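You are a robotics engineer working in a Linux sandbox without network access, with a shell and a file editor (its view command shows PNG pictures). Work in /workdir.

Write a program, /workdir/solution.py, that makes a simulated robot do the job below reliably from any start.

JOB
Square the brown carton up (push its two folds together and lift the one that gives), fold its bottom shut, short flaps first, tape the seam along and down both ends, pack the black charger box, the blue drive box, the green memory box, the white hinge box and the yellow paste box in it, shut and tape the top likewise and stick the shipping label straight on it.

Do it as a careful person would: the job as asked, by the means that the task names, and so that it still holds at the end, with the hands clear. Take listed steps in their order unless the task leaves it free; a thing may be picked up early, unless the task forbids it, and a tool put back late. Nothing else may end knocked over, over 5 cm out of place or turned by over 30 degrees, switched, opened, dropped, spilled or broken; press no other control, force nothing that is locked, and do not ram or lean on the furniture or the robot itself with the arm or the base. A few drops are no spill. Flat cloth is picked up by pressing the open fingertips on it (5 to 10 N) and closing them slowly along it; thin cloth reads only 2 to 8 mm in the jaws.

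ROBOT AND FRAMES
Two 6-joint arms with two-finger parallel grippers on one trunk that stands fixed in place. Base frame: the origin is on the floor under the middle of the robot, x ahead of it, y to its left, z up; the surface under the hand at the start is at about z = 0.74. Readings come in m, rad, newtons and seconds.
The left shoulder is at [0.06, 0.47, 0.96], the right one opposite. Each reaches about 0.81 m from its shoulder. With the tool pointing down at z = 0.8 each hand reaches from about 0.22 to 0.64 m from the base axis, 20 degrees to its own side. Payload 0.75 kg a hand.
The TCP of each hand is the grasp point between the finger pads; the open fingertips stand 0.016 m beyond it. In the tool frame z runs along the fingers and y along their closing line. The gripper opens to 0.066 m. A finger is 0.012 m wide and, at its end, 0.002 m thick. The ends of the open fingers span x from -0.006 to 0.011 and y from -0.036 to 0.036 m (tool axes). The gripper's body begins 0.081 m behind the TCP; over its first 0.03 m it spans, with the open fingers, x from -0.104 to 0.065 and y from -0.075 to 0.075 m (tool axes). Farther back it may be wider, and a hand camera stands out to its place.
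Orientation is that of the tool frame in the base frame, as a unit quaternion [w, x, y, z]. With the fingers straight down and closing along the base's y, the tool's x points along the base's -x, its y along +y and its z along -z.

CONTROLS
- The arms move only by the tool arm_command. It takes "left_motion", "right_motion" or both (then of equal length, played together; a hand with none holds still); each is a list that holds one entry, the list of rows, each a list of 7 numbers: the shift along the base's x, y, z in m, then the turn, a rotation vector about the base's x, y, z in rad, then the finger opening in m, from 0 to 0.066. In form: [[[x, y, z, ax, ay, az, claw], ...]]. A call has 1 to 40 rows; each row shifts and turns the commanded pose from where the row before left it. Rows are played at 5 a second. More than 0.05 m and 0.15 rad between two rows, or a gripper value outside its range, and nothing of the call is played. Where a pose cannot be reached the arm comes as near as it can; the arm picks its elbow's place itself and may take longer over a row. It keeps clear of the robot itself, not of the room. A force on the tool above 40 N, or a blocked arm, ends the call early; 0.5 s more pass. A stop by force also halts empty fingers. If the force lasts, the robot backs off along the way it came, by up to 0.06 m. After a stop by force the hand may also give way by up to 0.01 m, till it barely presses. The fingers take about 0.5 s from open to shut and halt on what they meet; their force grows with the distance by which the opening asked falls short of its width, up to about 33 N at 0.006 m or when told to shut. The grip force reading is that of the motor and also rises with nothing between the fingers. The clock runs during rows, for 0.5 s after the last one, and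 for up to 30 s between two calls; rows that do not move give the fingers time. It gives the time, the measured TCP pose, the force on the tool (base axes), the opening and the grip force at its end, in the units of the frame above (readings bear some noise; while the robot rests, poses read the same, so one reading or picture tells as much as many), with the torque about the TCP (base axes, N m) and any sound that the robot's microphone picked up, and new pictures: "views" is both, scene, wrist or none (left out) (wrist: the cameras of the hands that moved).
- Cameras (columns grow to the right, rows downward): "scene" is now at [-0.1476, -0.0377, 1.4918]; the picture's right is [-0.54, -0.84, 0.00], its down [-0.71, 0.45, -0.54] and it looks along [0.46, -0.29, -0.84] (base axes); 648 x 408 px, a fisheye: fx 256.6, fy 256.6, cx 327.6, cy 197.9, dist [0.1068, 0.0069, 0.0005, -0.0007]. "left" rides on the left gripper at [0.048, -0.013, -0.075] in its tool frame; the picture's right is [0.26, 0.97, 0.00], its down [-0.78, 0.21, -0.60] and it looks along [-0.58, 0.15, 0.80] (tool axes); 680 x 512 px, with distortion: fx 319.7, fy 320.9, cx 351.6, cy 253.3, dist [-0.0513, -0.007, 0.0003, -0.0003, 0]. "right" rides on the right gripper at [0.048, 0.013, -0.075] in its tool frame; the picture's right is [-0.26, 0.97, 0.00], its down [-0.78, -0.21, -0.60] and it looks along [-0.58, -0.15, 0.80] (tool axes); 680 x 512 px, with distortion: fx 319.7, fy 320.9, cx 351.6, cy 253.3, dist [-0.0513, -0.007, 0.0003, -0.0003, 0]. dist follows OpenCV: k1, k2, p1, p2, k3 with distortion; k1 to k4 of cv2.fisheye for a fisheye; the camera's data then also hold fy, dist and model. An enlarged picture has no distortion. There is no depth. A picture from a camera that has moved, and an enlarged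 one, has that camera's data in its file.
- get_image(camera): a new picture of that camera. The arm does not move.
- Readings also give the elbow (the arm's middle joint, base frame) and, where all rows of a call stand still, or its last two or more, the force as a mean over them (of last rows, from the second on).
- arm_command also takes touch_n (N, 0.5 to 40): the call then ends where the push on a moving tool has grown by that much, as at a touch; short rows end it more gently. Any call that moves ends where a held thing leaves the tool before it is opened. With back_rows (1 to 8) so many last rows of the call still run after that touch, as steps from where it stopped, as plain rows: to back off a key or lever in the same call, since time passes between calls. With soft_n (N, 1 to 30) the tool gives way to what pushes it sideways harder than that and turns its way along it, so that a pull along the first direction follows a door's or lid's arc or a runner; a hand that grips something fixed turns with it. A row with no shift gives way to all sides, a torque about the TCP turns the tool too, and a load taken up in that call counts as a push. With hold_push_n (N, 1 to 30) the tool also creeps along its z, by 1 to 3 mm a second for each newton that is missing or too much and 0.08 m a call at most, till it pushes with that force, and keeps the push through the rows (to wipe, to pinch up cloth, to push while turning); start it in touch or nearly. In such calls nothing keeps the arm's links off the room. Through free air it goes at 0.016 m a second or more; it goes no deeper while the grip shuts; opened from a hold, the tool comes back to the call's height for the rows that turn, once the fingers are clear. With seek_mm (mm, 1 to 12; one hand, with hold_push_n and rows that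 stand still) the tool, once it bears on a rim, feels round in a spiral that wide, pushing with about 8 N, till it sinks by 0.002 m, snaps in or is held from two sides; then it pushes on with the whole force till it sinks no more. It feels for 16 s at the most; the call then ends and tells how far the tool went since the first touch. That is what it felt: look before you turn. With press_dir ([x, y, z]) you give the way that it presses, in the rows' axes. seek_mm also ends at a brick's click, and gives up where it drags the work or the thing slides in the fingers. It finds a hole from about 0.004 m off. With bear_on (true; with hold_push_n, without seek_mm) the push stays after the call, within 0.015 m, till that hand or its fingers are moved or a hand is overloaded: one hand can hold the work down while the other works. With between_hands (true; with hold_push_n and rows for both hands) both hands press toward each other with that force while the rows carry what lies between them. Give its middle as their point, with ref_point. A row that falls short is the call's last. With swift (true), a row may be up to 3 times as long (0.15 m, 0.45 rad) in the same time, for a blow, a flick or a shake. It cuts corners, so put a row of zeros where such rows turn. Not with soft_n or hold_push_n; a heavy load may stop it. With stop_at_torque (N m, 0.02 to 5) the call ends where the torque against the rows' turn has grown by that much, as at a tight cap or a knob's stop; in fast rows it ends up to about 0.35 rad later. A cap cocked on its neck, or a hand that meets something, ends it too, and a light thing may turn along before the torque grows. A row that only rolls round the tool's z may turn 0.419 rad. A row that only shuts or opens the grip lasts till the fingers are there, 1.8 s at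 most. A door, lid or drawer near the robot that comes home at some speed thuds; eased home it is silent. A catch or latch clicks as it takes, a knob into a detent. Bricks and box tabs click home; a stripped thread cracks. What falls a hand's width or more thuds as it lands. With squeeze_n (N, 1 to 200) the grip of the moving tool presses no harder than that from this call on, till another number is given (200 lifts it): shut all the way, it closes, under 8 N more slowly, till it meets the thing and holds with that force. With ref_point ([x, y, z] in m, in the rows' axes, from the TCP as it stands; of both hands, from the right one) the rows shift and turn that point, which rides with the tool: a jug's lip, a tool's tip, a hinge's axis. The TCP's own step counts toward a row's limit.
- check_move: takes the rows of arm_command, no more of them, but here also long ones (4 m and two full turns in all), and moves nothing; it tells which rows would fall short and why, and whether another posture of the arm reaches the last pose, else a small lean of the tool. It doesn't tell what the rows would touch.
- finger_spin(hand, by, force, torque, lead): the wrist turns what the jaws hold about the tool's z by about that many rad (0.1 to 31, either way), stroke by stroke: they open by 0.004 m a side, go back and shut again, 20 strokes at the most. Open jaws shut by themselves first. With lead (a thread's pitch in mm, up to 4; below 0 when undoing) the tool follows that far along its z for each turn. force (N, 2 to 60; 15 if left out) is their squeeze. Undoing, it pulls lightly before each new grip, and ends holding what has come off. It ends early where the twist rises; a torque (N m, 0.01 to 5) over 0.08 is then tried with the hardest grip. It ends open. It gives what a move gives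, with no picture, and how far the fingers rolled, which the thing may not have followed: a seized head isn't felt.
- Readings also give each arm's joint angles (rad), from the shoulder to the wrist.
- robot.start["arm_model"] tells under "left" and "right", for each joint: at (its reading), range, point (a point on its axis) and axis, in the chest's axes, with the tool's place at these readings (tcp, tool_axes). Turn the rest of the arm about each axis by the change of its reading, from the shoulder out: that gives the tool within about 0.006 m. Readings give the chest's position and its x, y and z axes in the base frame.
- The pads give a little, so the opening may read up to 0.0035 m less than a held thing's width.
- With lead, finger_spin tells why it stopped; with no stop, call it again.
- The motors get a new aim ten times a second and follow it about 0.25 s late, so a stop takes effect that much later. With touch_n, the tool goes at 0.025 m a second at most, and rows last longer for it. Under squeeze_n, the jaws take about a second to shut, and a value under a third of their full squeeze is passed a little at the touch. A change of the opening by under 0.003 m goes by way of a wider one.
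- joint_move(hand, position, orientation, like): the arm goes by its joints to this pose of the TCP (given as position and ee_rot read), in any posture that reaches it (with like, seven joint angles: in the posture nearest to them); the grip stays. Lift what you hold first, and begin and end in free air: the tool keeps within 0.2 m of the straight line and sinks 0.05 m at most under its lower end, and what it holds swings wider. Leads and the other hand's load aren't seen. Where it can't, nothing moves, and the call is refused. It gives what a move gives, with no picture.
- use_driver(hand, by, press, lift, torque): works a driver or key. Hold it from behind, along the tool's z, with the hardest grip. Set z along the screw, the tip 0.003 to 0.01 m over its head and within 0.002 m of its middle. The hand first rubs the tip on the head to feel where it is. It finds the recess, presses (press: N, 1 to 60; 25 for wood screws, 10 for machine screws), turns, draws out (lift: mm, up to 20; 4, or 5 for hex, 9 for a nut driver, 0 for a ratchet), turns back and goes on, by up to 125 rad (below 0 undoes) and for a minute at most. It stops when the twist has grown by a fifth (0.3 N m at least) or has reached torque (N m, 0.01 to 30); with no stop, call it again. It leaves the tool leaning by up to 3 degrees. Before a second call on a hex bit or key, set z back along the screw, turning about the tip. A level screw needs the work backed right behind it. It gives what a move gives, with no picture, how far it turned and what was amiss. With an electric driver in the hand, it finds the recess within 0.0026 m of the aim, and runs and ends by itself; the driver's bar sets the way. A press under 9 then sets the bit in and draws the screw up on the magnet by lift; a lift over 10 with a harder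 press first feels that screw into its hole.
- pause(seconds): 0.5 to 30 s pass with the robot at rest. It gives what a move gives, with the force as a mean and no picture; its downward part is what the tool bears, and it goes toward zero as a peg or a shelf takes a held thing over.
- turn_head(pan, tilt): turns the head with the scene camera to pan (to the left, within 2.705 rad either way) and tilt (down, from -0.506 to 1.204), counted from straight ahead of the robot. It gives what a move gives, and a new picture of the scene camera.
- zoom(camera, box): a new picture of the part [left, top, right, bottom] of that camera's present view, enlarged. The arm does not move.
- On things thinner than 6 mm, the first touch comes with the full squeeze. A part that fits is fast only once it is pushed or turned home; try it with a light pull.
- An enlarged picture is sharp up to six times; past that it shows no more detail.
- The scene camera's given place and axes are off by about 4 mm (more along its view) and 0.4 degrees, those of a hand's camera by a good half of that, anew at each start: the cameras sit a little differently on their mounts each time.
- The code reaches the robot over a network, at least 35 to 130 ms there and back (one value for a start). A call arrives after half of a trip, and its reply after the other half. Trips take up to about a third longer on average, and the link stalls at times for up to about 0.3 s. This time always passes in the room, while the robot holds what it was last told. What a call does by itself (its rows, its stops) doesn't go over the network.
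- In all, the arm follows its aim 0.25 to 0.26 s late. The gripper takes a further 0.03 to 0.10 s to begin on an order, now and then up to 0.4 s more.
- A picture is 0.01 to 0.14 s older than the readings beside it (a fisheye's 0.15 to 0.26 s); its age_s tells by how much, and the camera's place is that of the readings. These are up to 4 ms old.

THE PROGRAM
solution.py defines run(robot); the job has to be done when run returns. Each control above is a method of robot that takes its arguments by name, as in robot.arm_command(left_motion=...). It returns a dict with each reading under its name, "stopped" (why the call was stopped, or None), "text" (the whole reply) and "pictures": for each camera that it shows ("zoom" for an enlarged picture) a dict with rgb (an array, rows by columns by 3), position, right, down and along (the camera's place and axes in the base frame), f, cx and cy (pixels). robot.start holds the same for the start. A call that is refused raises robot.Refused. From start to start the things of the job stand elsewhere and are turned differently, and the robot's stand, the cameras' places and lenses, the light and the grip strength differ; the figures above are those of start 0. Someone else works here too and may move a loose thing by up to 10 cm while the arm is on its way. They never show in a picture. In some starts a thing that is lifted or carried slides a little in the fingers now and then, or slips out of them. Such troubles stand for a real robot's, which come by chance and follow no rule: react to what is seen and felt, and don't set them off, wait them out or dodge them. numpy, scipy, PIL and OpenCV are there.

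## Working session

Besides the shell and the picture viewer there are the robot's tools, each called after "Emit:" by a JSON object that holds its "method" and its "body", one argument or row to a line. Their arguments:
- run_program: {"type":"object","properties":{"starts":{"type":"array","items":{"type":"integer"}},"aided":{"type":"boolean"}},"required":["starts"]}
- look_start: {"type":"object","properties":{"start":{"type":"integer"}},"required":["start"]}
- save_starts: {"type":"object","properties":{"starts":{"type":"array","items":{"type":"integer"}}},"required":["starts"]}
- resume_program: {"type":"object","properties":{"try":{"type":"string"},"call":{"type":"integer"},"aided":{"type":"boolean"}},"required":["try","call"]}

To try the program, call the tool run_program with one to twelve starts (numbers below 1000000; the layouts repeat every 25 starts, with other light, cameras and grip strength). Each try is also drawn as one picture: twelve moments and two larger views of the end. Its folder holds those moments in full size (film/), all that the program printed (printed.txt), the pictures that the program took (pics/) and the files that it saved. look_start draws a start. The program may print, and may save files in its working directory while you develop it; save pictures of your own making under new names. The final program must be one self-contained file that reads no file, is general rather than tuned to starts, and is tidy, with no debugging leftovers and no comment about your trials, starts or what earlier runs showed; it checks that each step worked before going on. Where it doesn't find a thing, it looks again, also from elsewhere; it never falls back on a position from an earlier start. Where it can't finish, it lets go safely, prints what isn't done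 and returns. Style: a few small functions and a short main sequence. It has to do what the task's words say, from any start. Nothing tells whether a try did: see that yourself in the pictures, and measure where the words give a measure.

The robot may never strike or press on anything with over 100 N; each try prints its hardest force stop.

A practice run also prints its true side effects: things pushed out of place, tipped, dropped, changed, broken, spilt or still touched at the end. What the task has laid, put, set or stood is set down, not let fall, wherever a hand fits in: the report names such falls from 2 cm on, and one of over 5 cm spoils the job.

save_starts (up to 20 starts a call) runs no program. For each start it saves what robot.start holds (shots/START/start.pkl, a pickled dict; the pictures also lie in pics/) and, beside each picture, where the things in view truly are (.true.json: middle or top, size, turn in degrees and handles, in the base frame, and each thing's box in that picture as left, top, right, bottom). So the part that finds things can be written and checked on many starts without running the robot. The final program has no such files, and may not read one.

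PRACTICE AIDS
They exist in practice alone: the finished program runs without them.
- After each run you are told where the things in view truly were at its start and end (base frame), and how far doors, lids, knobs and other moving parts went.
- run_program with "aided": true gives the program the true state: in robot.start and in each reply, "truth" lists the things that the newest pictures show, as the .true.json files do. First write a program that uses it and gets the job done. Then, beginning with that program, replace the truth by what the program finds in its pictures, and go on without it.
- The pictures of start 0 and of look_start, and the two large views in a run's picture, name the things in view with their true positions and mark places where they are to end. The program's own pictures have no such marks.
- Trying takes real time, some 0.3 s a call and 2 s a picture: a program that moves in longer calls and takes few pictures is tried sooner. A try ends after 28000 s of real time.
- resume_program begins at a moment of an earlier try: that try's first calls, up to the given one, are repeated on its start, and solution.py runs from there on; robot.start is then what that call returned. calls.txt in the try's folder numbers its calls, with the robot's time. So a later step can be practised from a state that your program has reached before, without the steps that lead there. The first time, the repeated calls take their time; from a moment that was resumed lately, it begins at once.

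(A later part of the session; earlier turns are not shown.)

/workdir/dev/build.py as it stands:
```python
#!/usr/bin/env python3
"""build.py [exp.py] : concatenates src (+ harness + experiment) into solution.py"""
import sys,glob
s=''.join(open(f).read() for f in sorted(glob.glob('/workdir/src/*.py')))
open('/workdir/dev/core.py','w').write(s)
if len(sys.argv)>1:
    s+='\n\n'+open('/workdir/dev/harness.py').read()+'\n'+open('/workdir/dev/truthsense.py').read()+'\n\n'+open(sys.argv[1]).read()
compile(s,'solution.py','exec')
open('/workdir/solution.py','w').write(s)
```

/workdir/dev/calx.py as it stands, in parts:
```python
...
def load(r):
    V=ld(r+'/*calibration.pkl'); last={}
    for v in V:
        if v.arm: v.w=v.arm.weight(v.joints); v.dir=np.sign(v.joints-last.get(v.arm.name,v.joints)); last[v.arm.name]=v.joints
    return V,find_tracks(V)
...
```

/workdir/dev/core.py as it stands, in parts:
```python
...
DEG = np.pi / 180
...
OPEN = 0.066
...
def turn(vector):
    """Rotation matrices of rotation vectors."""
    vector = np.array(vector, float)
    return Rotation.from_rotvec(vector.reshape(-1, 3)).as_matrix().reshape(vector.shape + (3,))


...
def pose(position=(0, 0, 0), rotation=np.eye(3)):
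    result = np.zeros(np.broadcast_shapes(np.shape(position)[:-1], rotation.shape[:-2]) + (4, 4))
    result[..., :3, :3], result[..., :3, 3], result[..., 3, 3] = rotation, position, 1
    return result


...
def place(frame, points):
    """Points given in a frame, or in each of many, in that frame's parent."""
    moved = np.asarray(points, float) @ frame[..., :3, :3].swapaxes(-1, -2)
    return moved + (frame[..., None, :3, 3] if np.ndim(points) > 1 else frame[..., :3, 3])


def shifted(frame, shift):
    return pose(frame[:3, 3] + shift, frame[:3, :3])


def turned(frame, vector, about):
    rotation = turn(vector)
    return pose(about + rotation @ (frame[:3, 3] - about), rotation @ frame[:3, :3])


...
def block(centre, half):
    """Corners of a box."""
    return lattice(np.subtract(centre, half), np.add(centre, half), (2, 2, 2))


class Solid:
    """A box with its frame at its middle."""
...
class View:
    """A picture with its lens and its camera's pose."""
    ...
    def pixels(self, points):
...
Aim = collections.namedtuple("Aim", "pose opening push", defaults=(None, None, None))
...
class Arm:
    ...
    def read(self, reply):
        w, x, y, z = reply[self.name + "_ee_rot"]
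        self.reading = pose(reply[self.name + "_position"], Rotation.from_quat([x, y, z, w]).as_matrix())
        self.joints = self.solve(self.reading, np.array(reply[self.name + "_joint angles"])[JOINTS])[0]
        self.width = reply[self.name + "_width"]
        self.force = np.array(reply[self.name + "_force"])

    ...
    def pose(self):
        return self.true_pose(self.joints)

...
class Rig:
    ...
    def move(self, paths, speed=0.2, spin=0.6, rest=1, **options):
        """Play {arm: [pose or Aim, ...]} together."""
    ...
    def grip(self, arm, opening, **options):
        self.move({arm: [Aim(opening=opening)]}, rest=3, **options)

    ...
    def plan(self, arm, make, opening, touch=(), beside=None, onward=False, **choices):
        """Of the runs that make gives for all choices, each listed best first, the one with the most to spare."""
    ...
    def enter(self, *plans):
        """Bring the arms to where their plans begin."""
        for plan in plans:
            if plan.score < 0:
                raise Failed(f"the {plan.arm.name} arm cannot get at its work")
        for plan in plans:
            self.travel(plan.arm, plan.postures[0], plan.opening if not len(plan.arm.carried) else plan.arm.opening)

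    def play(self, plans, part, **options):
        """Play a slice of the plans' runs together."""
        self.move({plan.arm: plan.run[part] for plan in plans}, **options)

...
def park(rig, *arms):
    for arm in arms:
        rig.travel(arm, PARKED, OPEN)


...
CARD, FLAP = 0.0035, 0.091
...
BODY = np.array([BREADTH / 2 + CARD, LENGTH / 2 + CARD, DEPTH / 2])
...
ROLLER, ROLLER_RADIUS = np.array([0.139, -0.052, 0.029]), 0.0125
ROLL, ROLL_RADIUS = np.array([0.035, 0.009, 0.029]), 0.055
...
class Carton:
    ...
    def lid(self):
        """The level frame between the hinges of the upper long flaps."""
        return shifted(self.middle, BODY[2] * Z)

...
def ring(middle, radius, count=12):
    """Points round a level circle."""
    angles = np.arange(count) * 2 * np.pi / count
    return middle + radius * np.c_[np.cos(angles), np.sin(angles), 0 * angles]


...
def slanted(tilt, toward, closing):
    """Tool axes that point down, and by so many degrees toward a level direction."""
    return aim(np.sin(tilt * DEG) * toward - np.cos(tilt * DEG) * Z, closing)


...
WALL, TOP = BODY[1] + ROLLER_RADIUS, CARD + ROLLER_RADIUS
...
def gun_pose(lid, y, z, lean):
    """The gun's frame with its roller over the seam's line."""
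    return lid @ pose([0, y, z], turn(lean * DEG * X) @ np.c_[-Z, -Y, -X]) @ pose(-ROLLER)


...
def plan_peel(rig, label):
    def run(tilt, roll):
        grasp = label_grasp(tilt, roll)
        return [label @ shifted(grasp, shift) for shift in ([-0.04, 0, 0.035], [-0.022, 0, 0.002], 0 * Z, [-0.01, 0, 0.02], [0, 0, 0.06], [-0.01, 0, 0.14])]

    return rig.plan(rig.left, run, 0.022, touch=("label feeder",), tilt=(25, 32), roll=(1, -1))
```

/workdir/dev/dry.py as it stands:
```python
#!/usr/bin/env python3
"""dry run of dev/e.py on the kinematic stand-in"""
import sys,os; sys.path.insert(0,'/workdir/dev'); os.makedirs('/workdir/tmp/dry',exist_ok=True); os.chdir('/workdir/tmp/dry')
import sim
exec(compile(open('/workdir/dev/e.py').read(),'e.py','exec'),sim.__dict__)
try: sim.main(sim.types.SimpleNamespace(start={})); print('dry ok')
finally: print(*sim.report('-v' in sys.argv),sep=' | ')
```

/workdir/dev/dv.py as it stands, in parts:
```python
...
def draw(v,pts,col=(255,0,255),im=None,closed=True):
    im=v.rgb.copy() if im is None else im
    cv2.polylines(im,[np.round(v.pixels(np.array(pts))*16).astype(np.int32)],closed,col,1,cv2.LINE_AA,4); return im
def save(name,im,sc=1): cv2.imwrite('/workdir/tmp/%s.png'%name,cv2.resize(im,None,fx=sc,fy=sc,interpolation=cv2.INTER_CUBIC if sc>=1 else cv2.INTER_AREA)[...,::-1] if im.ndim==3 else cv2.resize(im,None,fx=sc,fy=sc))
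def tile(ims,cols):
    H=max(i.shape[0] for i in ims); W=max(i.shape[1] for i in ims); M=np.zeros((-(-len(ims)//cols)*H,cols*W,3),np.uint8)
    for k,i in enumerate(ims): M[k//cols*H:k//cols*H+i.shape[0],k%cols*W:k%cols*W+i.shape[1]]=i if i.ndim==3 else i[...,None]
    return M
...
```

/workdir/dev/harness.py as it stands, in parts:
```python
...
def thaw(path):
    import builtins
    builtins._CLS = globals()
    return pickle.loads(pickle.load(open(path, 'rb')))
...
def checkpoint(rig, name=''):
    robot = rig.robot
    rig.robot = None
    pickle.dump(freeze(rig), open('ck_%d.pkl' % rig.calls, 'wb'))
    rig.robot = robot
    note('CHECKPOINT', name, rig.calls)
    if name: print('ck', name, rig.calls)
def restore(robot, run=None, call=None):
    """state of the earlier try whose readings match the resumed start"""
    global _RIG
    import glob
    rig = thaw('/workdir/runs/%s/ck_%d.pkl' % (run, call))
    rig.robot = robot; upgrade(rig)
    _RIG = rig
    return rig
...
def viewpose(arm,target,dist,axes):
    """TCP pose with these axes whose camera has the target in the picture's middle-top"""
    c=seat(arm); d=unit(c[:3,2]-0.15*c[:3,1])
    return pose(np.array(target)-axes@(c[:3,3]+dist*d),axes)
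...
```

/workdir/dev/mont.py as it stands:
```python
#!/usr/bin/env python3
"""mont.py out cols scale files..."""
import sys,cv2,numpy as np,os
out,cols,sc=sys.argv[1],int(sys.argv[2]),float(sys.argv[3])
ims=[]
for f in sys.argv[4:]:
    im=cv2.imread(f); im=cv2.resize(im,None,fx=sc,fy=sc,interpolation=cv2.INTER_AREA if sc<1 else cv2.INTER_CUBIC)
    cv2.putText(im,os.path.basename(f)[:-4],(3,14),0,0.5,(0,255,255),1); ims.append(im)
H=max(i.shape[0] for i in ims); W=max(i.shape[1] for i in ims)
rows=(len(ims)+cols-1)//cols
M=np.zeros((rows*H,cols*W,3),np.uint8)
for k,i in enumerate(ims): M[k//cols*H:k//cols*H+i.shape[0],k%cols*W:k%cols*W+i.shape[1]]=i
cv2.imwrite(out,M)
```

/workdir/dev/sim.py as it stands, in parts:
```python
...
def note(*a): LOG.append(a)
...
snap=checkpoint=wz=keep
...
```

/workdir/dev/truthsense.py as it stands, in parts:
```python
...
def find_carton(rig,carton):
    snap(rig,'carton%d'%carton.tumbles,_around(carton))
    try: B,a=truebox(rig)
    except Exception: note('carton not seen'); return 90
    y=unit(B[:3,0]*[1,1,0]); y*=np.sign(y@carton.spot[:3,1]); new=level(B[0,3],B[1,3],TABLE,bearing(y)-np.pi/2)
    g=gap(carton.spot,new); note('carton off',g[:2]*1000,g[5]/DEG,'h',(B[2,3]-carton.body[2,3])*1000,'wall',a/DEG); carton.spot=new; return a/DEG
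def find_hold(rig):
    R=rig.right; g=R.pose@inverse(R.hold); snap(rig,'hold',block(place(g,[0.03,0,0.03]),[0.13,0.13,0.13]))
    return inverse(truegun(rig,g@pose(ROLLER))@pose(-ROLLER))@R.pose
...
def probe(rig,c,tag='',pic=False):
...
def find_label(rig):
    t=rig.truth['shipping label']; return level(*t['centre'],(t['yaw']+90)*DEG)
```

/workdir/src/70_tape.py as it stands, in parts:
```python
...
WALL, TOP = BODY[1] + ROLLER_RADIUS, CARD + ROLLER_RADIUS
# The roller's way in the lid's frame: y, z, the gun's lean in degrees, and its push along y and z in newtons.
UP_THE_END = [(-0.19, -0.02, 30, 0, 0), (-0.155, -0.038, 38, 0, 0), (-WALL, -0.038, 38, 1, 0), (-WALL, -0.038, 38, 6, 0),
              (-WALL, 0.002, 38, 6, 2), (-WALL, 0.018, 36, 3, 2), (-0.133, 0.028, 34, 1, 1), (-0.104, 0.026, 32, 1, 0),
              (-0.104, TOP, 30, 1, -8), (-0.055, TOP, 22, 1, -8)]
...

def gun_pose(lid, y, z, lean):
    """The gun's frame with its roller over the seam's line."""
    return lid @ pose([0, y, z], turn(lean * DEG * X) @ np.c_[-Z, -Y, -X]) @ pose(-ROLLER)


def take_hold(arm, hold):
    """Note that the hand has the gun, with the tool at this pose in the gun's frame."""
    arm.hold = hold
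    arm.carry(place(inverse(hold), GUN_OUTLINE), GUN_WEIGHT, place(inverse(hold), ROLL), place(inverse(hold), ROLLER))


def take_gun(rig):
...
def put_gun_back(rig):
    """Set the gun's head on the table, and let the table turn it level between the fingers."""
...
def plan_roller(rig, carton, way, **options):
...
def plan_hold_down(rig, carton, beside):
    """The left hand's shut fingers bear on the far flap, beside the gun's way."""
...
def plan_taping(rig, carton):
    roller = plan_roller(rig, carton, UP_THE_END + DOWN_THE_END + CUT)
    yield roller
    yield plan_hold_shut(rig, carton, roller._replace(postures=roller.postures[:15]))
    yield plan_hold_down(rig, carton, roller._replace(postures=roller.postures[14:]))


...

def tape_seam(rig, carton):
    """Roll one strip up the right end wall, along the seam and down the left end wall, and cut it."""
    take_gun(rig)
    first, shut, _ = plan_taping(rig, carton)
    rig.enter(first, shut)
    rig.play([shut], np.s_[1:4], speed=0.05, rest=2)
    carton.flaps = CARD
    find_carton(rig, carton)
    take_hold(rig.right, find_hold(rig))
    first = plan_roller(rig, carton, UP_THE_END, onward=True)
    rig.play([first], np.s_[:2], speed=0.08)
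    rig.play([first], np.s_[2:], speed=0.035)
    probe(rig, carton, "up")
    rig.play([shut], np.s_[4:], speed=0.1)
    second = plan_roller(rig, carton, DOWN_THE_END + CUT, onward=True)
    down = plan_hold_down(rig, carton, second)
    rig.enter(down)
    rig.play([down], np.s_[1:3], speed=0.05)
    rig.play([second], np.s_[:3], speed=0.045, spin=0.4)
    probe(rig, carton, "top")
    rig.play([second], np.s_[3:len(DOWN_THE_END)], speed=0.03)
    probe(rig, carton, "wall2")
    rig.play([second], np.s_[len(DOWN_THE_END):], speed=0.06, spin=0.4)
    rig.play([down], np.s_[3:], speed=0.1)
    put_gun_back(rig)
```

View /workdir/tmp/a.png

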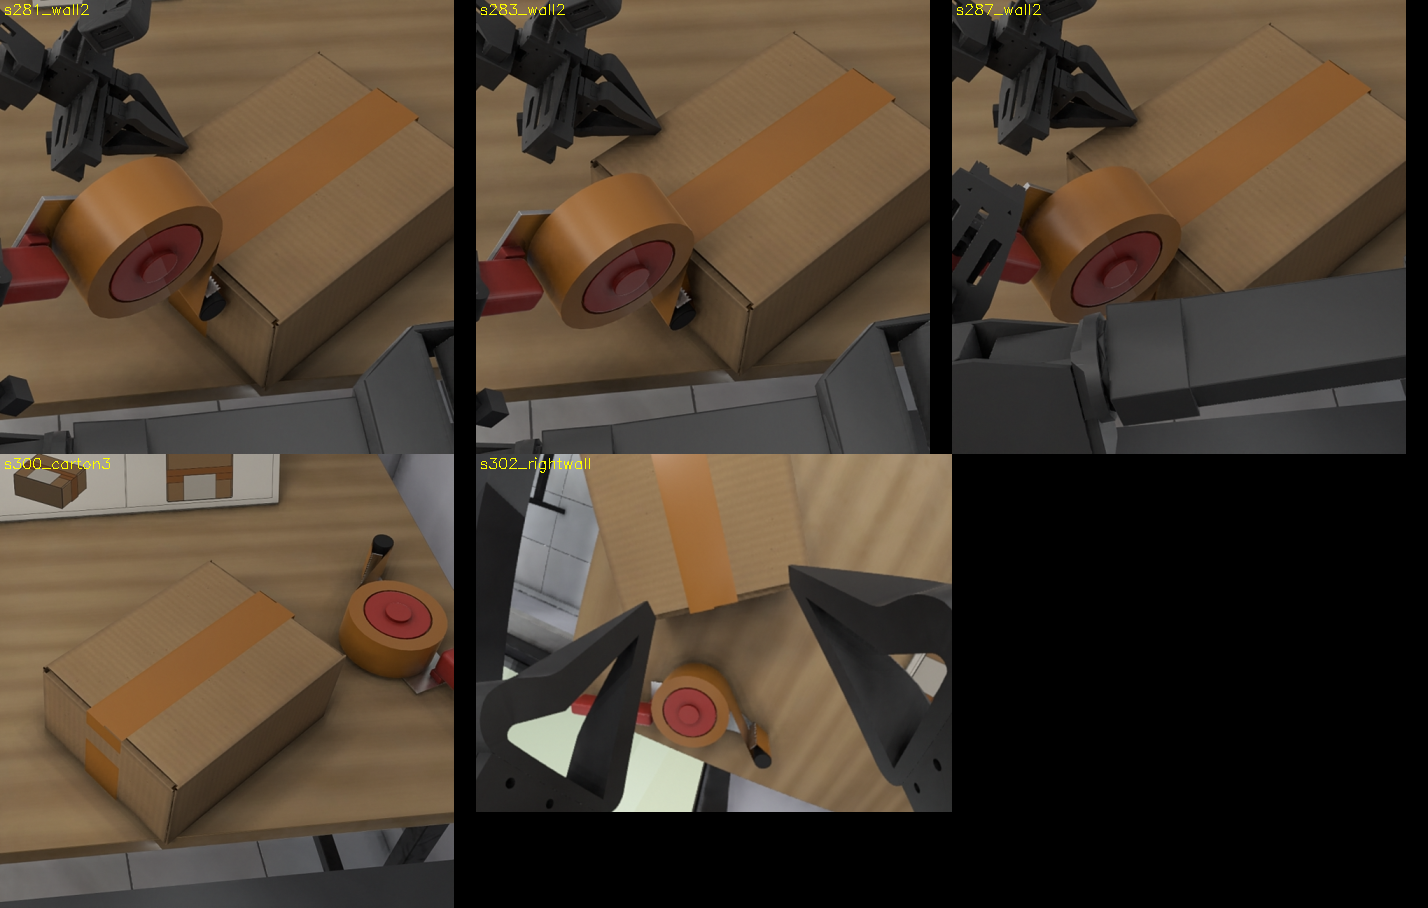

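```bash
cd /workdir; cat > dev/e.py <<'E'
def main(robot):
    rig=restore(robot,'060_start19',260); L,R=rig.arms; c=rig.world['carton']
    def go(y,z,lean,x=0,skew=0,yaw=0,pz=0,speed=.04,rest=1):
        rig.heard=''; g=shifted(gun_pose(c.lid,y,z,lean),x*c.lid[:3,0])
        g=turned(g,c.lid[:3,:3]@[0,skew*DEG,yaw*DEG],place(g,ROLLER))
        rig.move({R:[Aim(g@R.hold,None,pz*Z)]},speed=speed,rest=rest); return rig.heard.replace('heard: ','')
    go(-.16,.04,30,speed=.1)
    for k in (dict(x=-.012),dict(x=-.018),dict(x=-.025),dict(x=.018),dict(skew=5),dict(skew=9),dict(skew=14),dict(skew=-9),dict(yaw=10),dict(yaw=-20),dict(lean=35),dict(lean=40),dict(lean=45)):
        k={'lean':10,**k}; up=abs(k.get('skew',0))*.0004
        go(-.1,.04,speed=.12,**k); out=[go(-.1,TOP+up,pz=-7,**k)]; out+=[go(-.07,TOP+up,pz=-7,**k)]; probe(rig,c,'p',k['lean']>38)
        out+=[go(-.1,.125,speed=.12,**k)]; note('EXP',k,out)
E
python3 dev/build.py dev/e.py && python3 dev/dry.py | cut -c1-600
```

```text
dry ok
```

Emit:
{"method": "resume_program", "body": {
  "try": "060_start19",
  "call": 260,
  "aided": true
}}

```text
start 19: the program ran to its end; ended at 837 s after 66 calls; force stops 0; side effects: sp carton back top is still touched; sp carton front top is still touched; sp gun is still touched; picture: runs/063_start19/film.png
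truly, at the start (base frame, m): brown carton middle [0.46, -0.025, 0.742], turned -90.0 degrees; black charger box middle [0.313, 0.214, 0.758], turned -87.0 degrees; brown carton inside top [0.415, -0.025, 0.833], turned -90.0 degrees; blue drive box middle [0.425, 0.274, 0.751], turned 50.0 degrees; green memory box middle [0.642, 0.118, 0.749], turned -72.0 degrees; white hinge box middle [0.668, -0.095, 0.754], turned 164.0 degrees; yellow paste box middle [0.648, -0.287, 0.751], turned -82.0 degrees; shipping label middle [0.558, 0.25, 0.815], turned -90.0 degrees; brown carton back bottom flap middle [0.364, -0.205, 0.752], turned to 0.0 degrees (shut 90.0, open 0.0); label feeder middle [0.581, 0.25, 0.777], turned -90.0 degrees; brown carton back wall middle [0.46, -0.205, 0.752], turned to 178.0 degrees (shut 90.0, open 0.0); brown carton front bottom flap middle [0.364, -0.025, 0.742], turned to 0.0 degrees (shut 90.0, open 0.0); brown carton left bottom flap middle [0.368, 0.005, 0.749], turned to 0.0 degrees (shut 90.0, open 0.0); lithium cell middle [0.396, 0.393, 0.755], turned 90.0 degrees; lithium cell middle [0.434, 0.393, 0.755], turned -90.0 degrees; brown carton left wall middle [0.46, 0.005, 0.749], turned to 2.0 degrees (shut 90.0, open 0.0)
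truly, at the end (base frame, m): brown carton middle [0.482, -0.136, 0.792], turned -56.0 degrees; shipping label middle [0.558, 0.25, 0.815], turned -90.0 degrees; brown carton left top flap middle [0.363, -0.126, 0.839], turned to 90.0 degrees (shut 90.0, open 0.0); brown carton left wall middle [0.337, -0.088, 0.792], turned to 89.5 degrees (shut 90.0, open 0.0); brown carton back top flap middle [0.369, -0.216, 0.843], turned to 90.3 degrees (shut 90.0, open 0.0); brown carton front top flap middle [0.444, -0.162, 0.843], turned to 90.3 degrees (shut 90.0, open 0.0); red tape gun middle [0.538, -0.382, 1.029], turned 126.0 degrees; brown carton back wall middle [0.331, -0.241, 0.792], turned to 90.5 degrees (shut 90.0, open 0.0); brown carton right top flap middle [0.449, -0.252, 0.839], turned to 90.0 degrees (shut 90.0, open 0.0); brown carton right wall middle [0.475, -0.289, 0.792], turned to 89.5 degrees (shut 90.0, open 0.0); leaflet middle [0.849, -0.175, 0.873], turned -90.0 degrees
truly, parts that move: brown carton back bottom flap turns from 90 (shut) to 0 (open) degrees: 0 at the start, 0 to 0 on the way, 0 at the end; brown carton back wall turns from 90 (shut) to 0 (open) degrees: 178 at the start, 90.5 to 178 on the way, 90.5 at the end; brown carton front bottom flap turns from 90 (shut) to 0 (open) degrees: 0 at the start, 0 to 0 on the way, 0 at the end; brown carton left bottom flap turns from 90 (shut) to 0 (open) degrees: 0 at the start, 0 to 0 on the way, 0 at the end; brown carton left wall turns from 90 (shut) to 0 (open) degrees: 2 at the start, 2 to 89.5 on the way, 89.5 at the end; brown carton left top flap turns from 90 (shut) to 0 (open) degrees: 90 at the start, 90 to 90 on the way, 90 at the end; brown carton back top flap turns from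 90 (shut) to 0 (open) degrees: 90.3 at the start, 90.3 to 90.3 on the way, 90.3 at the end; brown carton front top flap turns from 90 (shut) to 0 (open) degrees: 90.3 at the start, 90.3 to 90.3 on the way, 90.3 at the end
```

```bash
cd /workdir; grep -E "EXP|PROBE" runs/063_start19/log.txt | cut -c1-130
```

```text
[265] PROBE p want [-70.  16.] true [-14. -72.  16.] rot [10.  1. -1.] slip [-0.  0. -2.] F [-3.  3. -2.] w21.6 
[266] EXP {'lean': 10, 'x': -0.012} ['', '', '']
[270] PROBE p want [-70.  16.] true [-21. -73.  16.] rot [10.  1.  0.] slip [-0.  0. -2.] F [-3.  3. -2.] w21.6 
[271] EXP {'lean': 10, 'x': -0.018} ['', '', '']
[275] PROBE p want [-70.  16.] true [-29. -74.  16.] rot [10.  1. -0.] slip [-0.  0. -2.] F [-5.  3. -0.] w21.6 
[276] EXP {'lean': 10, 'x': -0.025} ['', '', '']
[280] PROBE p want [-70.  16.] true [ 11. -73.  17.] rot [10.  1.  2.] slip [-0.  0. -2.] F [-4.  3. -2.] w21.6 heard: rip
[281] EXP {'lean': 10, 'x': 0.018} ['rip', 'rip', 'snap']
[285] PROBE p want [-70.  18.] true [ -8. -71.  17.] rot [11.  7.  0.] slip [-0.  0. -2.] F [-5.  4. -0.] w21.6 heard: rip
[286] EXP {'lean': 10, 'skew': 5} ['', 'rip', 'snap']
[290] PROBE p want [-70.  20.] true [ -5. -74.  18.] rot [10. 11. -3.] slip [-0.  0. -2.] F [-6.  3.  0.] w21.6 
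[291] EXP {'lean': 10, 'skew': 9} ['rip', '', 'snap']
[295] PROBE p want [-70.  22.] true [ -8. -72.  19.] rot [10. 16. -1.] slip [-0.  0. -2.] F [-6.  2.  1.] w21.6 heard: rip
[296] EXP {'lean': 10, 'skew': 14} ['', 'rip', 'snap']
[300] PROBE p want [-70.  20.] true [ -7. -74.  17.] rot [10. -8.  3.] slip [-0.  0. -2.] F [-3.  4. -3.] w21.6 heard: rip
[301] EXP {'lean': 10, 'skew': -9} ['rip', 'rip', 'snap']
[305] PROBE p want [-70.  16.] true [ -7. -74.  16.] rot [10.  3. 10.] slip [-0.  0. -2.] F [-3.  3. -1.] w21.6 heard: rip
[306] EXP {'lean': 10, 'yaw': 10} ['rip', 'rip', 'snap']
[310] PROBE p want [-70.  16.] true [ -8. -69.  17.] rot [ 10.   0. -21.] slip [ 1. -0. -2.] F [-4.  2. -1.] w21.6 heard: rip
[311] EXP {'lean': 10, 'yaw': -20} ['rip', 'rip', 'snap']
[315] PROBE p want [-70.  16.] true [ -9. -70.  17.] rot [36.  1.  1.] slip [ 1. -0. -2.] F [-4.  4. -1.] w21.6 heard: rip
[316] EXP {'lean': 35} ['rip', 'rip', 'snap']
[320] PROBE p want [-70.  16.] true [ -8. -71.  17.] rot [41.  1.  1.] slip [ 1. -0. -2.] F [-3.  5.  1.] w21.6 
[321] EXP {'lean': 40} ['rip', '', 'snap']
[325] PROBE p want [-70.  16.] true [ -8. -69.  16.] rot [46.  1.  1.] slip [ 1. -0. -2.] F [-4.  5.  0.] w21.6 heard: rip, rip
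[326] EXP {'lean': 45} ['', 'rip, rip', 'snap']
```

```bash
cd /workdir
python3 - <<'E'
s=open('/workdir/src/70_tape.py').read()
a=s.index('UP_THE_END = '); b=s.index('def gun_pose')
s=s[:a]+'''UP_THE_END = [(-0.19, -0.02, 30, 0, 0), (-0.155, -0.038, 38, 0, 0), (-WALL, -0.038, 38, 1, 0), (-WALL, -0.038, 38, 5.5, 0),
              (-WALL, 0.002, 38, 5.5, 2), (-WALL, 0.018, 36, 3, 2), (-0.133, 0.028, 34, 1, 1), (-0.104, 0.026, 32, 1, 0),
              (-0.104, TOP, 30, 1, -7), (-0.055, TOP, 22, 1, -7), (-0.055, TOP + 0.003, 22, 0, 0)]
ALONG = [(-0.052, TOP, 20, 1, -7), (0.0, TOP, 5, 1, -7), (0.06, TOP, -22, 1, -7), (0.116, TOP, -45, 1, -6),
         (0.124, TOP + 0.003, -50, 1, 0), (0.143, 0.012, -56, 1, 0), (0.145, -0.006, -60, 0, 0)]
DOWN_THE_END = [(WALL, -0.008, -60, -1, 0), (WALL, -0.008, -60, -5, 0), (WALL, -0.042, -60, -5, -1)]
CUT = [(0.143, -0.044, -57, 0, 0), (0.147, -0.058, -46, 0, -1), (0.17, -0.055, -28, 1, 0), (0.185, 0.04, -28, 0, 0)]
# How far the gun turns between the pads per N m that pries them.
PRYING = 1.8 * DEG


'''+s[b:]
s=s.replace("roller = plan_roller(rig, carton, UP_THE_END + DOWN_THE_END + CUT)","roller = plan_roller(rig, carton, UP_THE_END + ALONG + DOWN_THE_END + CUT)")
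a=s.index('def tape_seam')
s=s[:a]+'''def roll_tape(rig, carton, way, speed):
    """Roll on, after a look at how the gun now sits in the jaws: tape only takes within a finger's width of the seam."""
    take_hold(rig.right, find_hold(rig))
    rig.play([plan_roller(rig, carton, way, onward=True)], np.s_[:], speed=speed, spin=0.4)


def tape_seam(rig, carton):
    """Roll one strip up the right end wall, along the seam and down the left end wall, and cut it."""
    take_gun(rig)
    first, shut, _ = plan_taping(rig, carton)
    rig.enter(first, shut)
    rig.play([shut], np.s_[1:4], speed=0.05, rest=2)
    carton.flaps = CARD
    find_carton(rig, carton)
    roll_tape(rig, carton, UP_THE_END, 0.04)
    probe(rig, carton, "up")
    rig.play([shut], np.s_[4:], speed=0.1)
    down = plan_hold_down(rig, carton, plan_roller(rig, carton, ALONG + DOWN_THE_END + CUT, onward=True))
    rig.enter(down)
    rig.play([down], np.s_[1:3], speed=0.05)
    find_carton(rig, carton)
    roll_tape(rig, carton, ALONG, 0.045)
    probe(rig, carton, "top")
    roll_tape(rig, carton, DOWN_THE_END, 0.03)
    probe(rig, carton, "wall2")
    rig.play([plan_roller(rig, carton, CUT, onward=True)], np.s_[:], speed=0.06, spin=0.4)
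    probe(rig, carton, "cut")
    rig.play([down], np.s_[3:], speed=0.1)
    put_gun_back(rig)
'''
open('/workdir/src/70_tape.py','w').write(s)
E
cat > dev/e.py <<'E'
def main(robot):
    rig=restore(robot,'059_start19',250); L,R=rig.arms; c=rig.world['carton']
    tape_seam(rig,c); park(rig,L,R); find_carton(rig,c); checkpoint(rig,'taped')
    p=place(c.lid,[0,-.12,-.04]); ax=c.lid[:3,:3]@slanted(35,Y,X)
    pl=rig.plan(R,lambda s,t:[viewpose(R,p,.25,c.lid[:3,:3]@slanted(t,Y,X)@turn(s*np.pi*Z))],OPEN,s=(0,),t=(30,20,10,0))
    if pl.score>0: rig.enter(pl); snap(rig,'rightwall',arm=R); park(rig,R)
    snap(rig,'board',block([.83,-.175,.87],[.06,.19,.13]))
    lab=find_label(rig); p=plan_peel(rig,lab); rig.enter(p); rig.play([p],np.s_[1:3],speed=0.04,rest=2); rig.grip(L,0)
    rig.play([p],np.s_[3:],speed=0.05); checkpoint(rig,'peeled')
E
python3 dev/build.py dev/e.py && python3 dev/dry.py | cut -c1-600
```

```text
dry ok
```

Emit:
{"method": "resume_program", "body": {
  "try": "059_start19",
  "call": 250,
  "aided": true
}}

```text
start 19: the program ran to its end; ended at 853 s after 43 calls; force stops 0; side effects: sp label is still touched; picture: runs/064_start19/film.png
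truly, at the start (base frame, m): brown carton middle [0.46, -0.025, 0.742], turned -90.0 degrees; black charger box middle [0.313, 0.214, 0.758], turned -87.0 degrees; brown carton inside top [0.415, -0.025, 0.833], turned -90.0 degrees; blue drive box middle [0.425, 0.274, 0.751], turned 50.0 degrees; green memory box middle [0.642, 0.118, 0.749], turned -72.0 degrees; white hinge box middle [0.668, -0.095, 0.754], turned 164.0 degrees; yellow paste box middle [0.648, -0.287, 0.751], turned -82.0 degrees; shipping label middle [0.558, 0.25, 0.815], turned -90.0 degrees; brown carton back bottom flap middle [0.364, -0.205, 0.752], turned to 0.0 degrees (shut 90.0, open 0.0); label feeder middle [0.581, 0.25, 0.777], turned -90.0 degrees; brown carton back wall middle [0.46, -0.205, 0.752], turned to 178.0 degrees (shut 90.0, open 0.0); brown carton front bottom flap middle [0.364, -0.025, 0.742], turned to 0.0 degrees (shut 90.0, open 0.0); brown carton left bottom flap middle [0.368, 0.005, 0.749], turned to 0.0 degrees (shut 90.0, open 0.0); lithium cell middle [0.396, 0.393, 0.755], turned 90.0 degrees; lithium cell middle [0.434, 0.393, 0.755], turned -90.0 degrees; brown carton left wall middle [0.46, 0.005, 0.749], turned to 2.0 degrees (shut 90.0, open 0.0)
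truly, at the end (base frame, m): brown carton middle [0.481, -0.136, 0.792], turned -56.0 degrees; shipping label middle [0.535, 0.252, 0.927], turned -90.0 degrees; label feeder middle [0.581, 0.25, 0.777], turned -90.0 degrees; lithium cell middle [0.472, 0.393, 0.755], turned -90.0 degrees; lithium cell middle [0.51, 0.393, 0.755], turned -90.0 degrees; lithium cell middle [0.434, 0.393, 0.755], turned -90.0 degrees; lithium cell middle [0.396, 0.393, 0.755], turned 90.0 degrees; cell cradle middle [0.47, 0.435, 0.744], turned -90.0 degrees; lithium cell middle [0.472, 0.477, 0.755], turned 90.0 degrees; lithium cell middle [0.51, 0.477, 0.755], turned 90.0 degrees; lithium cell middle [0.434, 0.477, 0.755], turned -90.0 degrees; lithium cell middle [0.548, 0.477, 0.755], turned -90.0 degrees; lithium cell middle [0.396, 0.477, 0.755], turned -90.0 degrees; red tape gun middle [0.456, -0.468, 0.769], turned 18.0 degrees; brown carton right top flap middle [0.449, -0.252, 0.839], turned to 90.0 degrees (shut 90.0, open 0.0); brown carton back top flap middle [0.369, -0.216, 0.843], turned to 90.1 degrees (shut 90.0, open 0.0)
truly, parts that move: brown carton back bottom flap turns from 90 (shut) to 0 (open) degrees: 0 at the start, 0 to 0 on the way, 0 at the end; brown carton back wall turns from 90 (shut) to 0 (open) degrees: 178 at the start, 90.6 to 178 on the way, 90.6 at the end; brown carton front bottom flap turns from 90 (shut) to 0 (open) degrees: 0 at the start, 0 to 90 on the way, 90 at the end; brown carton left bottom flap turns from 90 (shut) to 0 (open) degrees: 0 at the start, 0 to 89.8 on the way, 89.7 at the end; brown carton left wall turns from 90 (shut) to 0 (open) degrees: 2 at the start, 2 to 89.4 on the way, 89.4 at the end; brown carton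 back top flap turns from 90 (shut) to 0 (open) degrees: 49.6 at the start, 49.6 to 90.3 on the way, 90.1 at the end; brown carton right top flap turns from 90 (shut) to 0 (open) degrees: 87.8 at the start, 87.8 to 90 on the way, 90 at the end; brown carton right wall turns from 90 (shut) to 0 (open) degrees: 89.4 at the start, 89.4 to 89.4 on the way, 89.4 at the end
ck taped 285
ck peeled 293
```

```bash
cd /workdir; d=$(ls -d runs/* | tail -1); grep -E "EXP|PROBE|heard|truegun" $d/log.txt | sed -E "s/ \[[-0-9. ]{20,}\]  h/ h/g"| cut -c1-170; ls $d/s[0-9]*; dev/mont.py tmp/a.png 3 0.75 $(ls $d/s*carton3.png | tail -1) $d/s*rightwall.png $d/s*board.png
```

```text
[260] truegun [  9.779  20.038 -11.427] [ 2.224 -3.934 -2.447] [-0.227 -0.017 -0.265 -0.065  0.139]
[261] t752  R p[ 0.577 -0.411  1.027] e[-1  8  2] r1.2 F[ 7 -1 -3] w21.9 heard: rip, rip
[262] t757  R p[ 0.511 -0.323  1.049] e[-1  0 -1] r0.4 F[-3  0 -5] w21.5 heard: rip, rip
[263] PROBE up want [-54.  19.] true [ -3. -50.  22.] rot [23.  1. -0.] slip [ 0.  0. -2.] F [ 2. -1.  5.] w21.5 heard: rip, ripheard: rip, rip
[268] truegun [-3.588 -0.443  0.123] [0.79  0.375 1.243] [ 0.195  0.087  0.213  0.067 -0.109]
[269] t777  R p[ 0.36  -0.106  1.075] e[-3  2  1] r0.3 F[-1 -4  0] w21.5 heard: rip, rip, rip, rip
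[270] t784  R p[0.233 0.076 0.976] e[-3  0 -2] r0.5 F[  0 -10  -5] w21.5 heard: rip, rip, rip
[271] PROBE top want [143.  -3.] true [ -6. 140.  -2.] rot [-61.   0.  -1.] slip [ 0.  0. -2.] F [6. 9. 5.] w21.5 , rip, ripheard: rip, rip, rip
[272] truegun [ 0.021 -4.491  1.26 ] [ 0.106 -0.596 -0.915] [ 0.02  -0.511 -0.143  0.041 -0.236]
[274] PROBE wall2 want [132. -36.] true [-10. 139. -46.] rot [-57.   2.  -4.] slip [ 0.  0. -2.] F [-0. -5.  2.] w22.4 
[275] t792  R p[0.268 0.031 1.091] e[-1  1 -2] r0.6 F[-1 -8 -7] w22.4 heard: snap
[276] PROBE cut want [183.  41.] true [-11. 203.  36.] rot [-23.   3.  -3.] slip [ 0.  0. -2.] F [5. 6. 7.] w22.4 heard: snap
runs/064_start19/s259_carton3.png
runs/064_start19/s260_hold.png
runs/064_start19/s267_carton3.png
runs/064_start19/s268_hold.png
runs/064_start19/s272_hold.png
runs/064_start19/s285_carton3.png
runs/064_start19/s287_rightwall.png
runs/064_start19/s289_board.png
```

View /workdir/tmp/a.png

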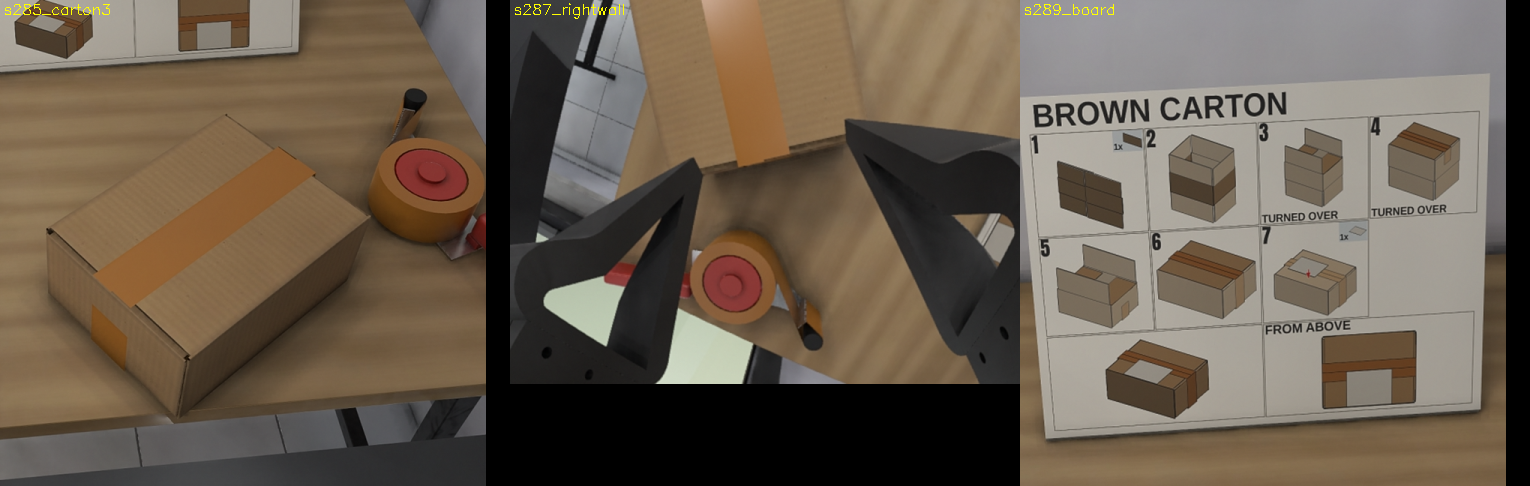

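```bash
cd /workdir; ls runs/064_start19/pics | grep png | tr '\n' ' '; grep -E "^\[27[0-5]\]" runs/064_start19/log.txt | cut -c1-200; python3 - <<'E'
import cv2,glob
f=sorted(glob.glob('/workdir/runs/064_start19/pics/*zoom.png'))
ims=[cv2.imread(x) for x in f]; print([i.shape for i in ims])
import numpy as np
cv2.imwrite('/workdir/tmp/a.png',np.hstack([cv2.resize(ims[k],(648,648)) for k in (6,7)]))
E
```

```text
306_zoom.png 316_zoom.png 317_zoom.png 320_zoom.png 324_zoom.png 325_zoom.png 328_zoom.png 329_zoom.png 332_zoom.png 334_zoom.png 344_zoom.png 346_right.png 348_zoom.png [270] t784  R p[0.233 0.076 0.976] e[-3  0 -2] r0.5 F[  0 -10  -5] w21.5 [ 1.6  1.   0.6 -1.1  1.8  0.5]  heard: rip, rip, rip
[271] PROBE top want [143.  -3.] true [ -6. 140.  -2.] rot [-61.   0.  -1.] slip [ 0.  0. -2.] F [6. 9. 5.] w21.5 , rip, ripheard: rip, rip, rip
[272] snap hold ([0.481, -0.136, 0.792], -56.0, 90, [0.24, 0.101, 0.004]) {'ftf': 90.3, 'ltf': 90.0, 'lw': 89.4, 'lbf': 89.8, 'btf': 90.2, 'rtf': 90.0, 'bw': 90.6, 'rw': 89.4}
[272] truegun [ 0.021 -4.491  1.26 ] [ 0.106 -0.596 -0.915] [ 0.02  -0.511 -0.143  0.041 -0.236]
[272] plan plan_roller.<locals>.<lambda> right 0.6032 {}
[273] t787  R p[0.245 0.069 0.941] e[ 5 -3  0] r1.1 F[-3  4 -2] w22.4  
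[274] PROBE wall2 want [132. -36.] true [-10. 139. -46.] rot [-57.   2.  -4.] slip [ 0.  0. -2.] F [-0. -5.  2.] w22.4 
[274] plan plan_roller.<locals>.<lambda> right 0.9294 {}
[275] t792  R p[0.268 0.031 1.091] e[-1  1 -2] r0.6 F[-1 -8 -7] w22.4 [ 1.4  0.5  1.  -0.7  1.5  0.7]  heard: snap
[(648, 648, 3), (648, 648, 3), (648, 648, 3), (648, 648, 3), (648, 648, 3), (648, 648, 3), (648, 648, 3), (648, 648, 3), (648, 648, 3), (648, 648, 3), (648, 648, 3), (648, 648, 3)]
```

View /workdir/tmp/a.png

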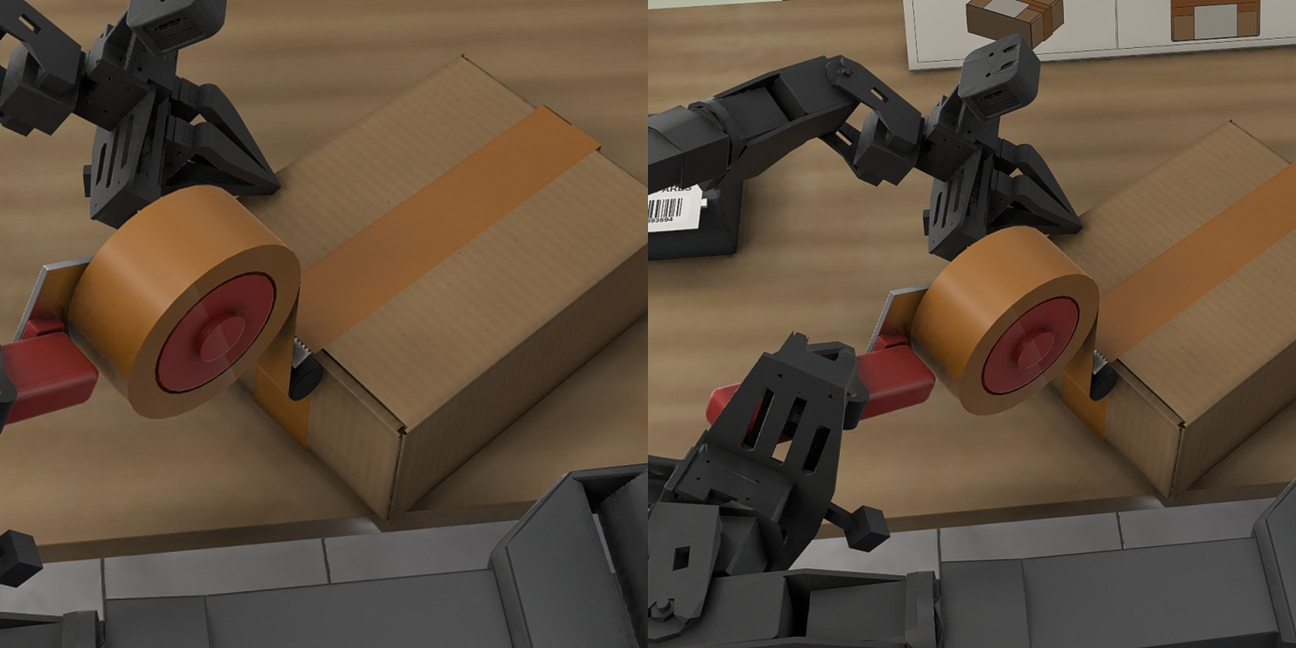

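```bash
cd /workdir; cat >> dev/dv.py <<'E'
def pic(path,rig=None):
    d=json.load(open(path[:-4]+'.json')); d['rgb']=cv2.imread(path)[...,::-1]; v=View(d)
    if rig is not None and 'zoom' in path: v.pose=v.told@pose(rig.head_errors[:3],turn(rig.head_errors[3:]))
    return v
def wire(v,s,col=(255,0,255),im=None):
    c=s.corners; im=v.rgb.copy() if im is None else im
    for a,b in itertools.combinations(range(8),2):
        if bin(a^b).count('1')==1: draw(v,np.linspace(c[a],c[b],8),col,im,False)
    return im
E
python3 - <<'E'
import sys; sys.path.insert(0,'/workdir/dev')
from dv import *
rig=thaw('/workdir/runs/064_start19/ck_285.pkl'); c=rig.world['carton']
out=[]
for f,(x,y,z) in (('332',(-.01,.139,-.046)),('328',(-.006,.140,-.002))):
    v=pic('/workdir/runs/064_start19/pics/%s_zoom.png'%f,rig)
    k=3; v.rgb=cv2.resize(v.rgb,None,fx=k,fy=k,interpolation=cv2.INTER_CUBIC); v.focal*=k; v.centre=(v.centre+.5)*k-.5
    lid=shifted(c.lid,-.002*Z); im=wire(v,Solid(lid@pose(-BODY[2]*Z),BODY))
    g=shifted(gun_pose(lid,y,z,-57),x*lid[:3,0])
    for s in (-1,1): draw(v,place(g,ring(ROLLER+s*.025*Z,ROLLER_RADIUS,24)),(0,255,0),im)
    draw(v,place(g,ring(ROLL+.025*Z,ROLL_RADIUS,48)),(0,255,0),im)
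    u=v.pixels(place(g,ROLLER)).astype(int); out.append(im[max(0,u[1]-420):u[1]+280,max(0,u[0]-330):u[0]+370])
save('a',tile(out,2))
E
```

```text
(no output)
```

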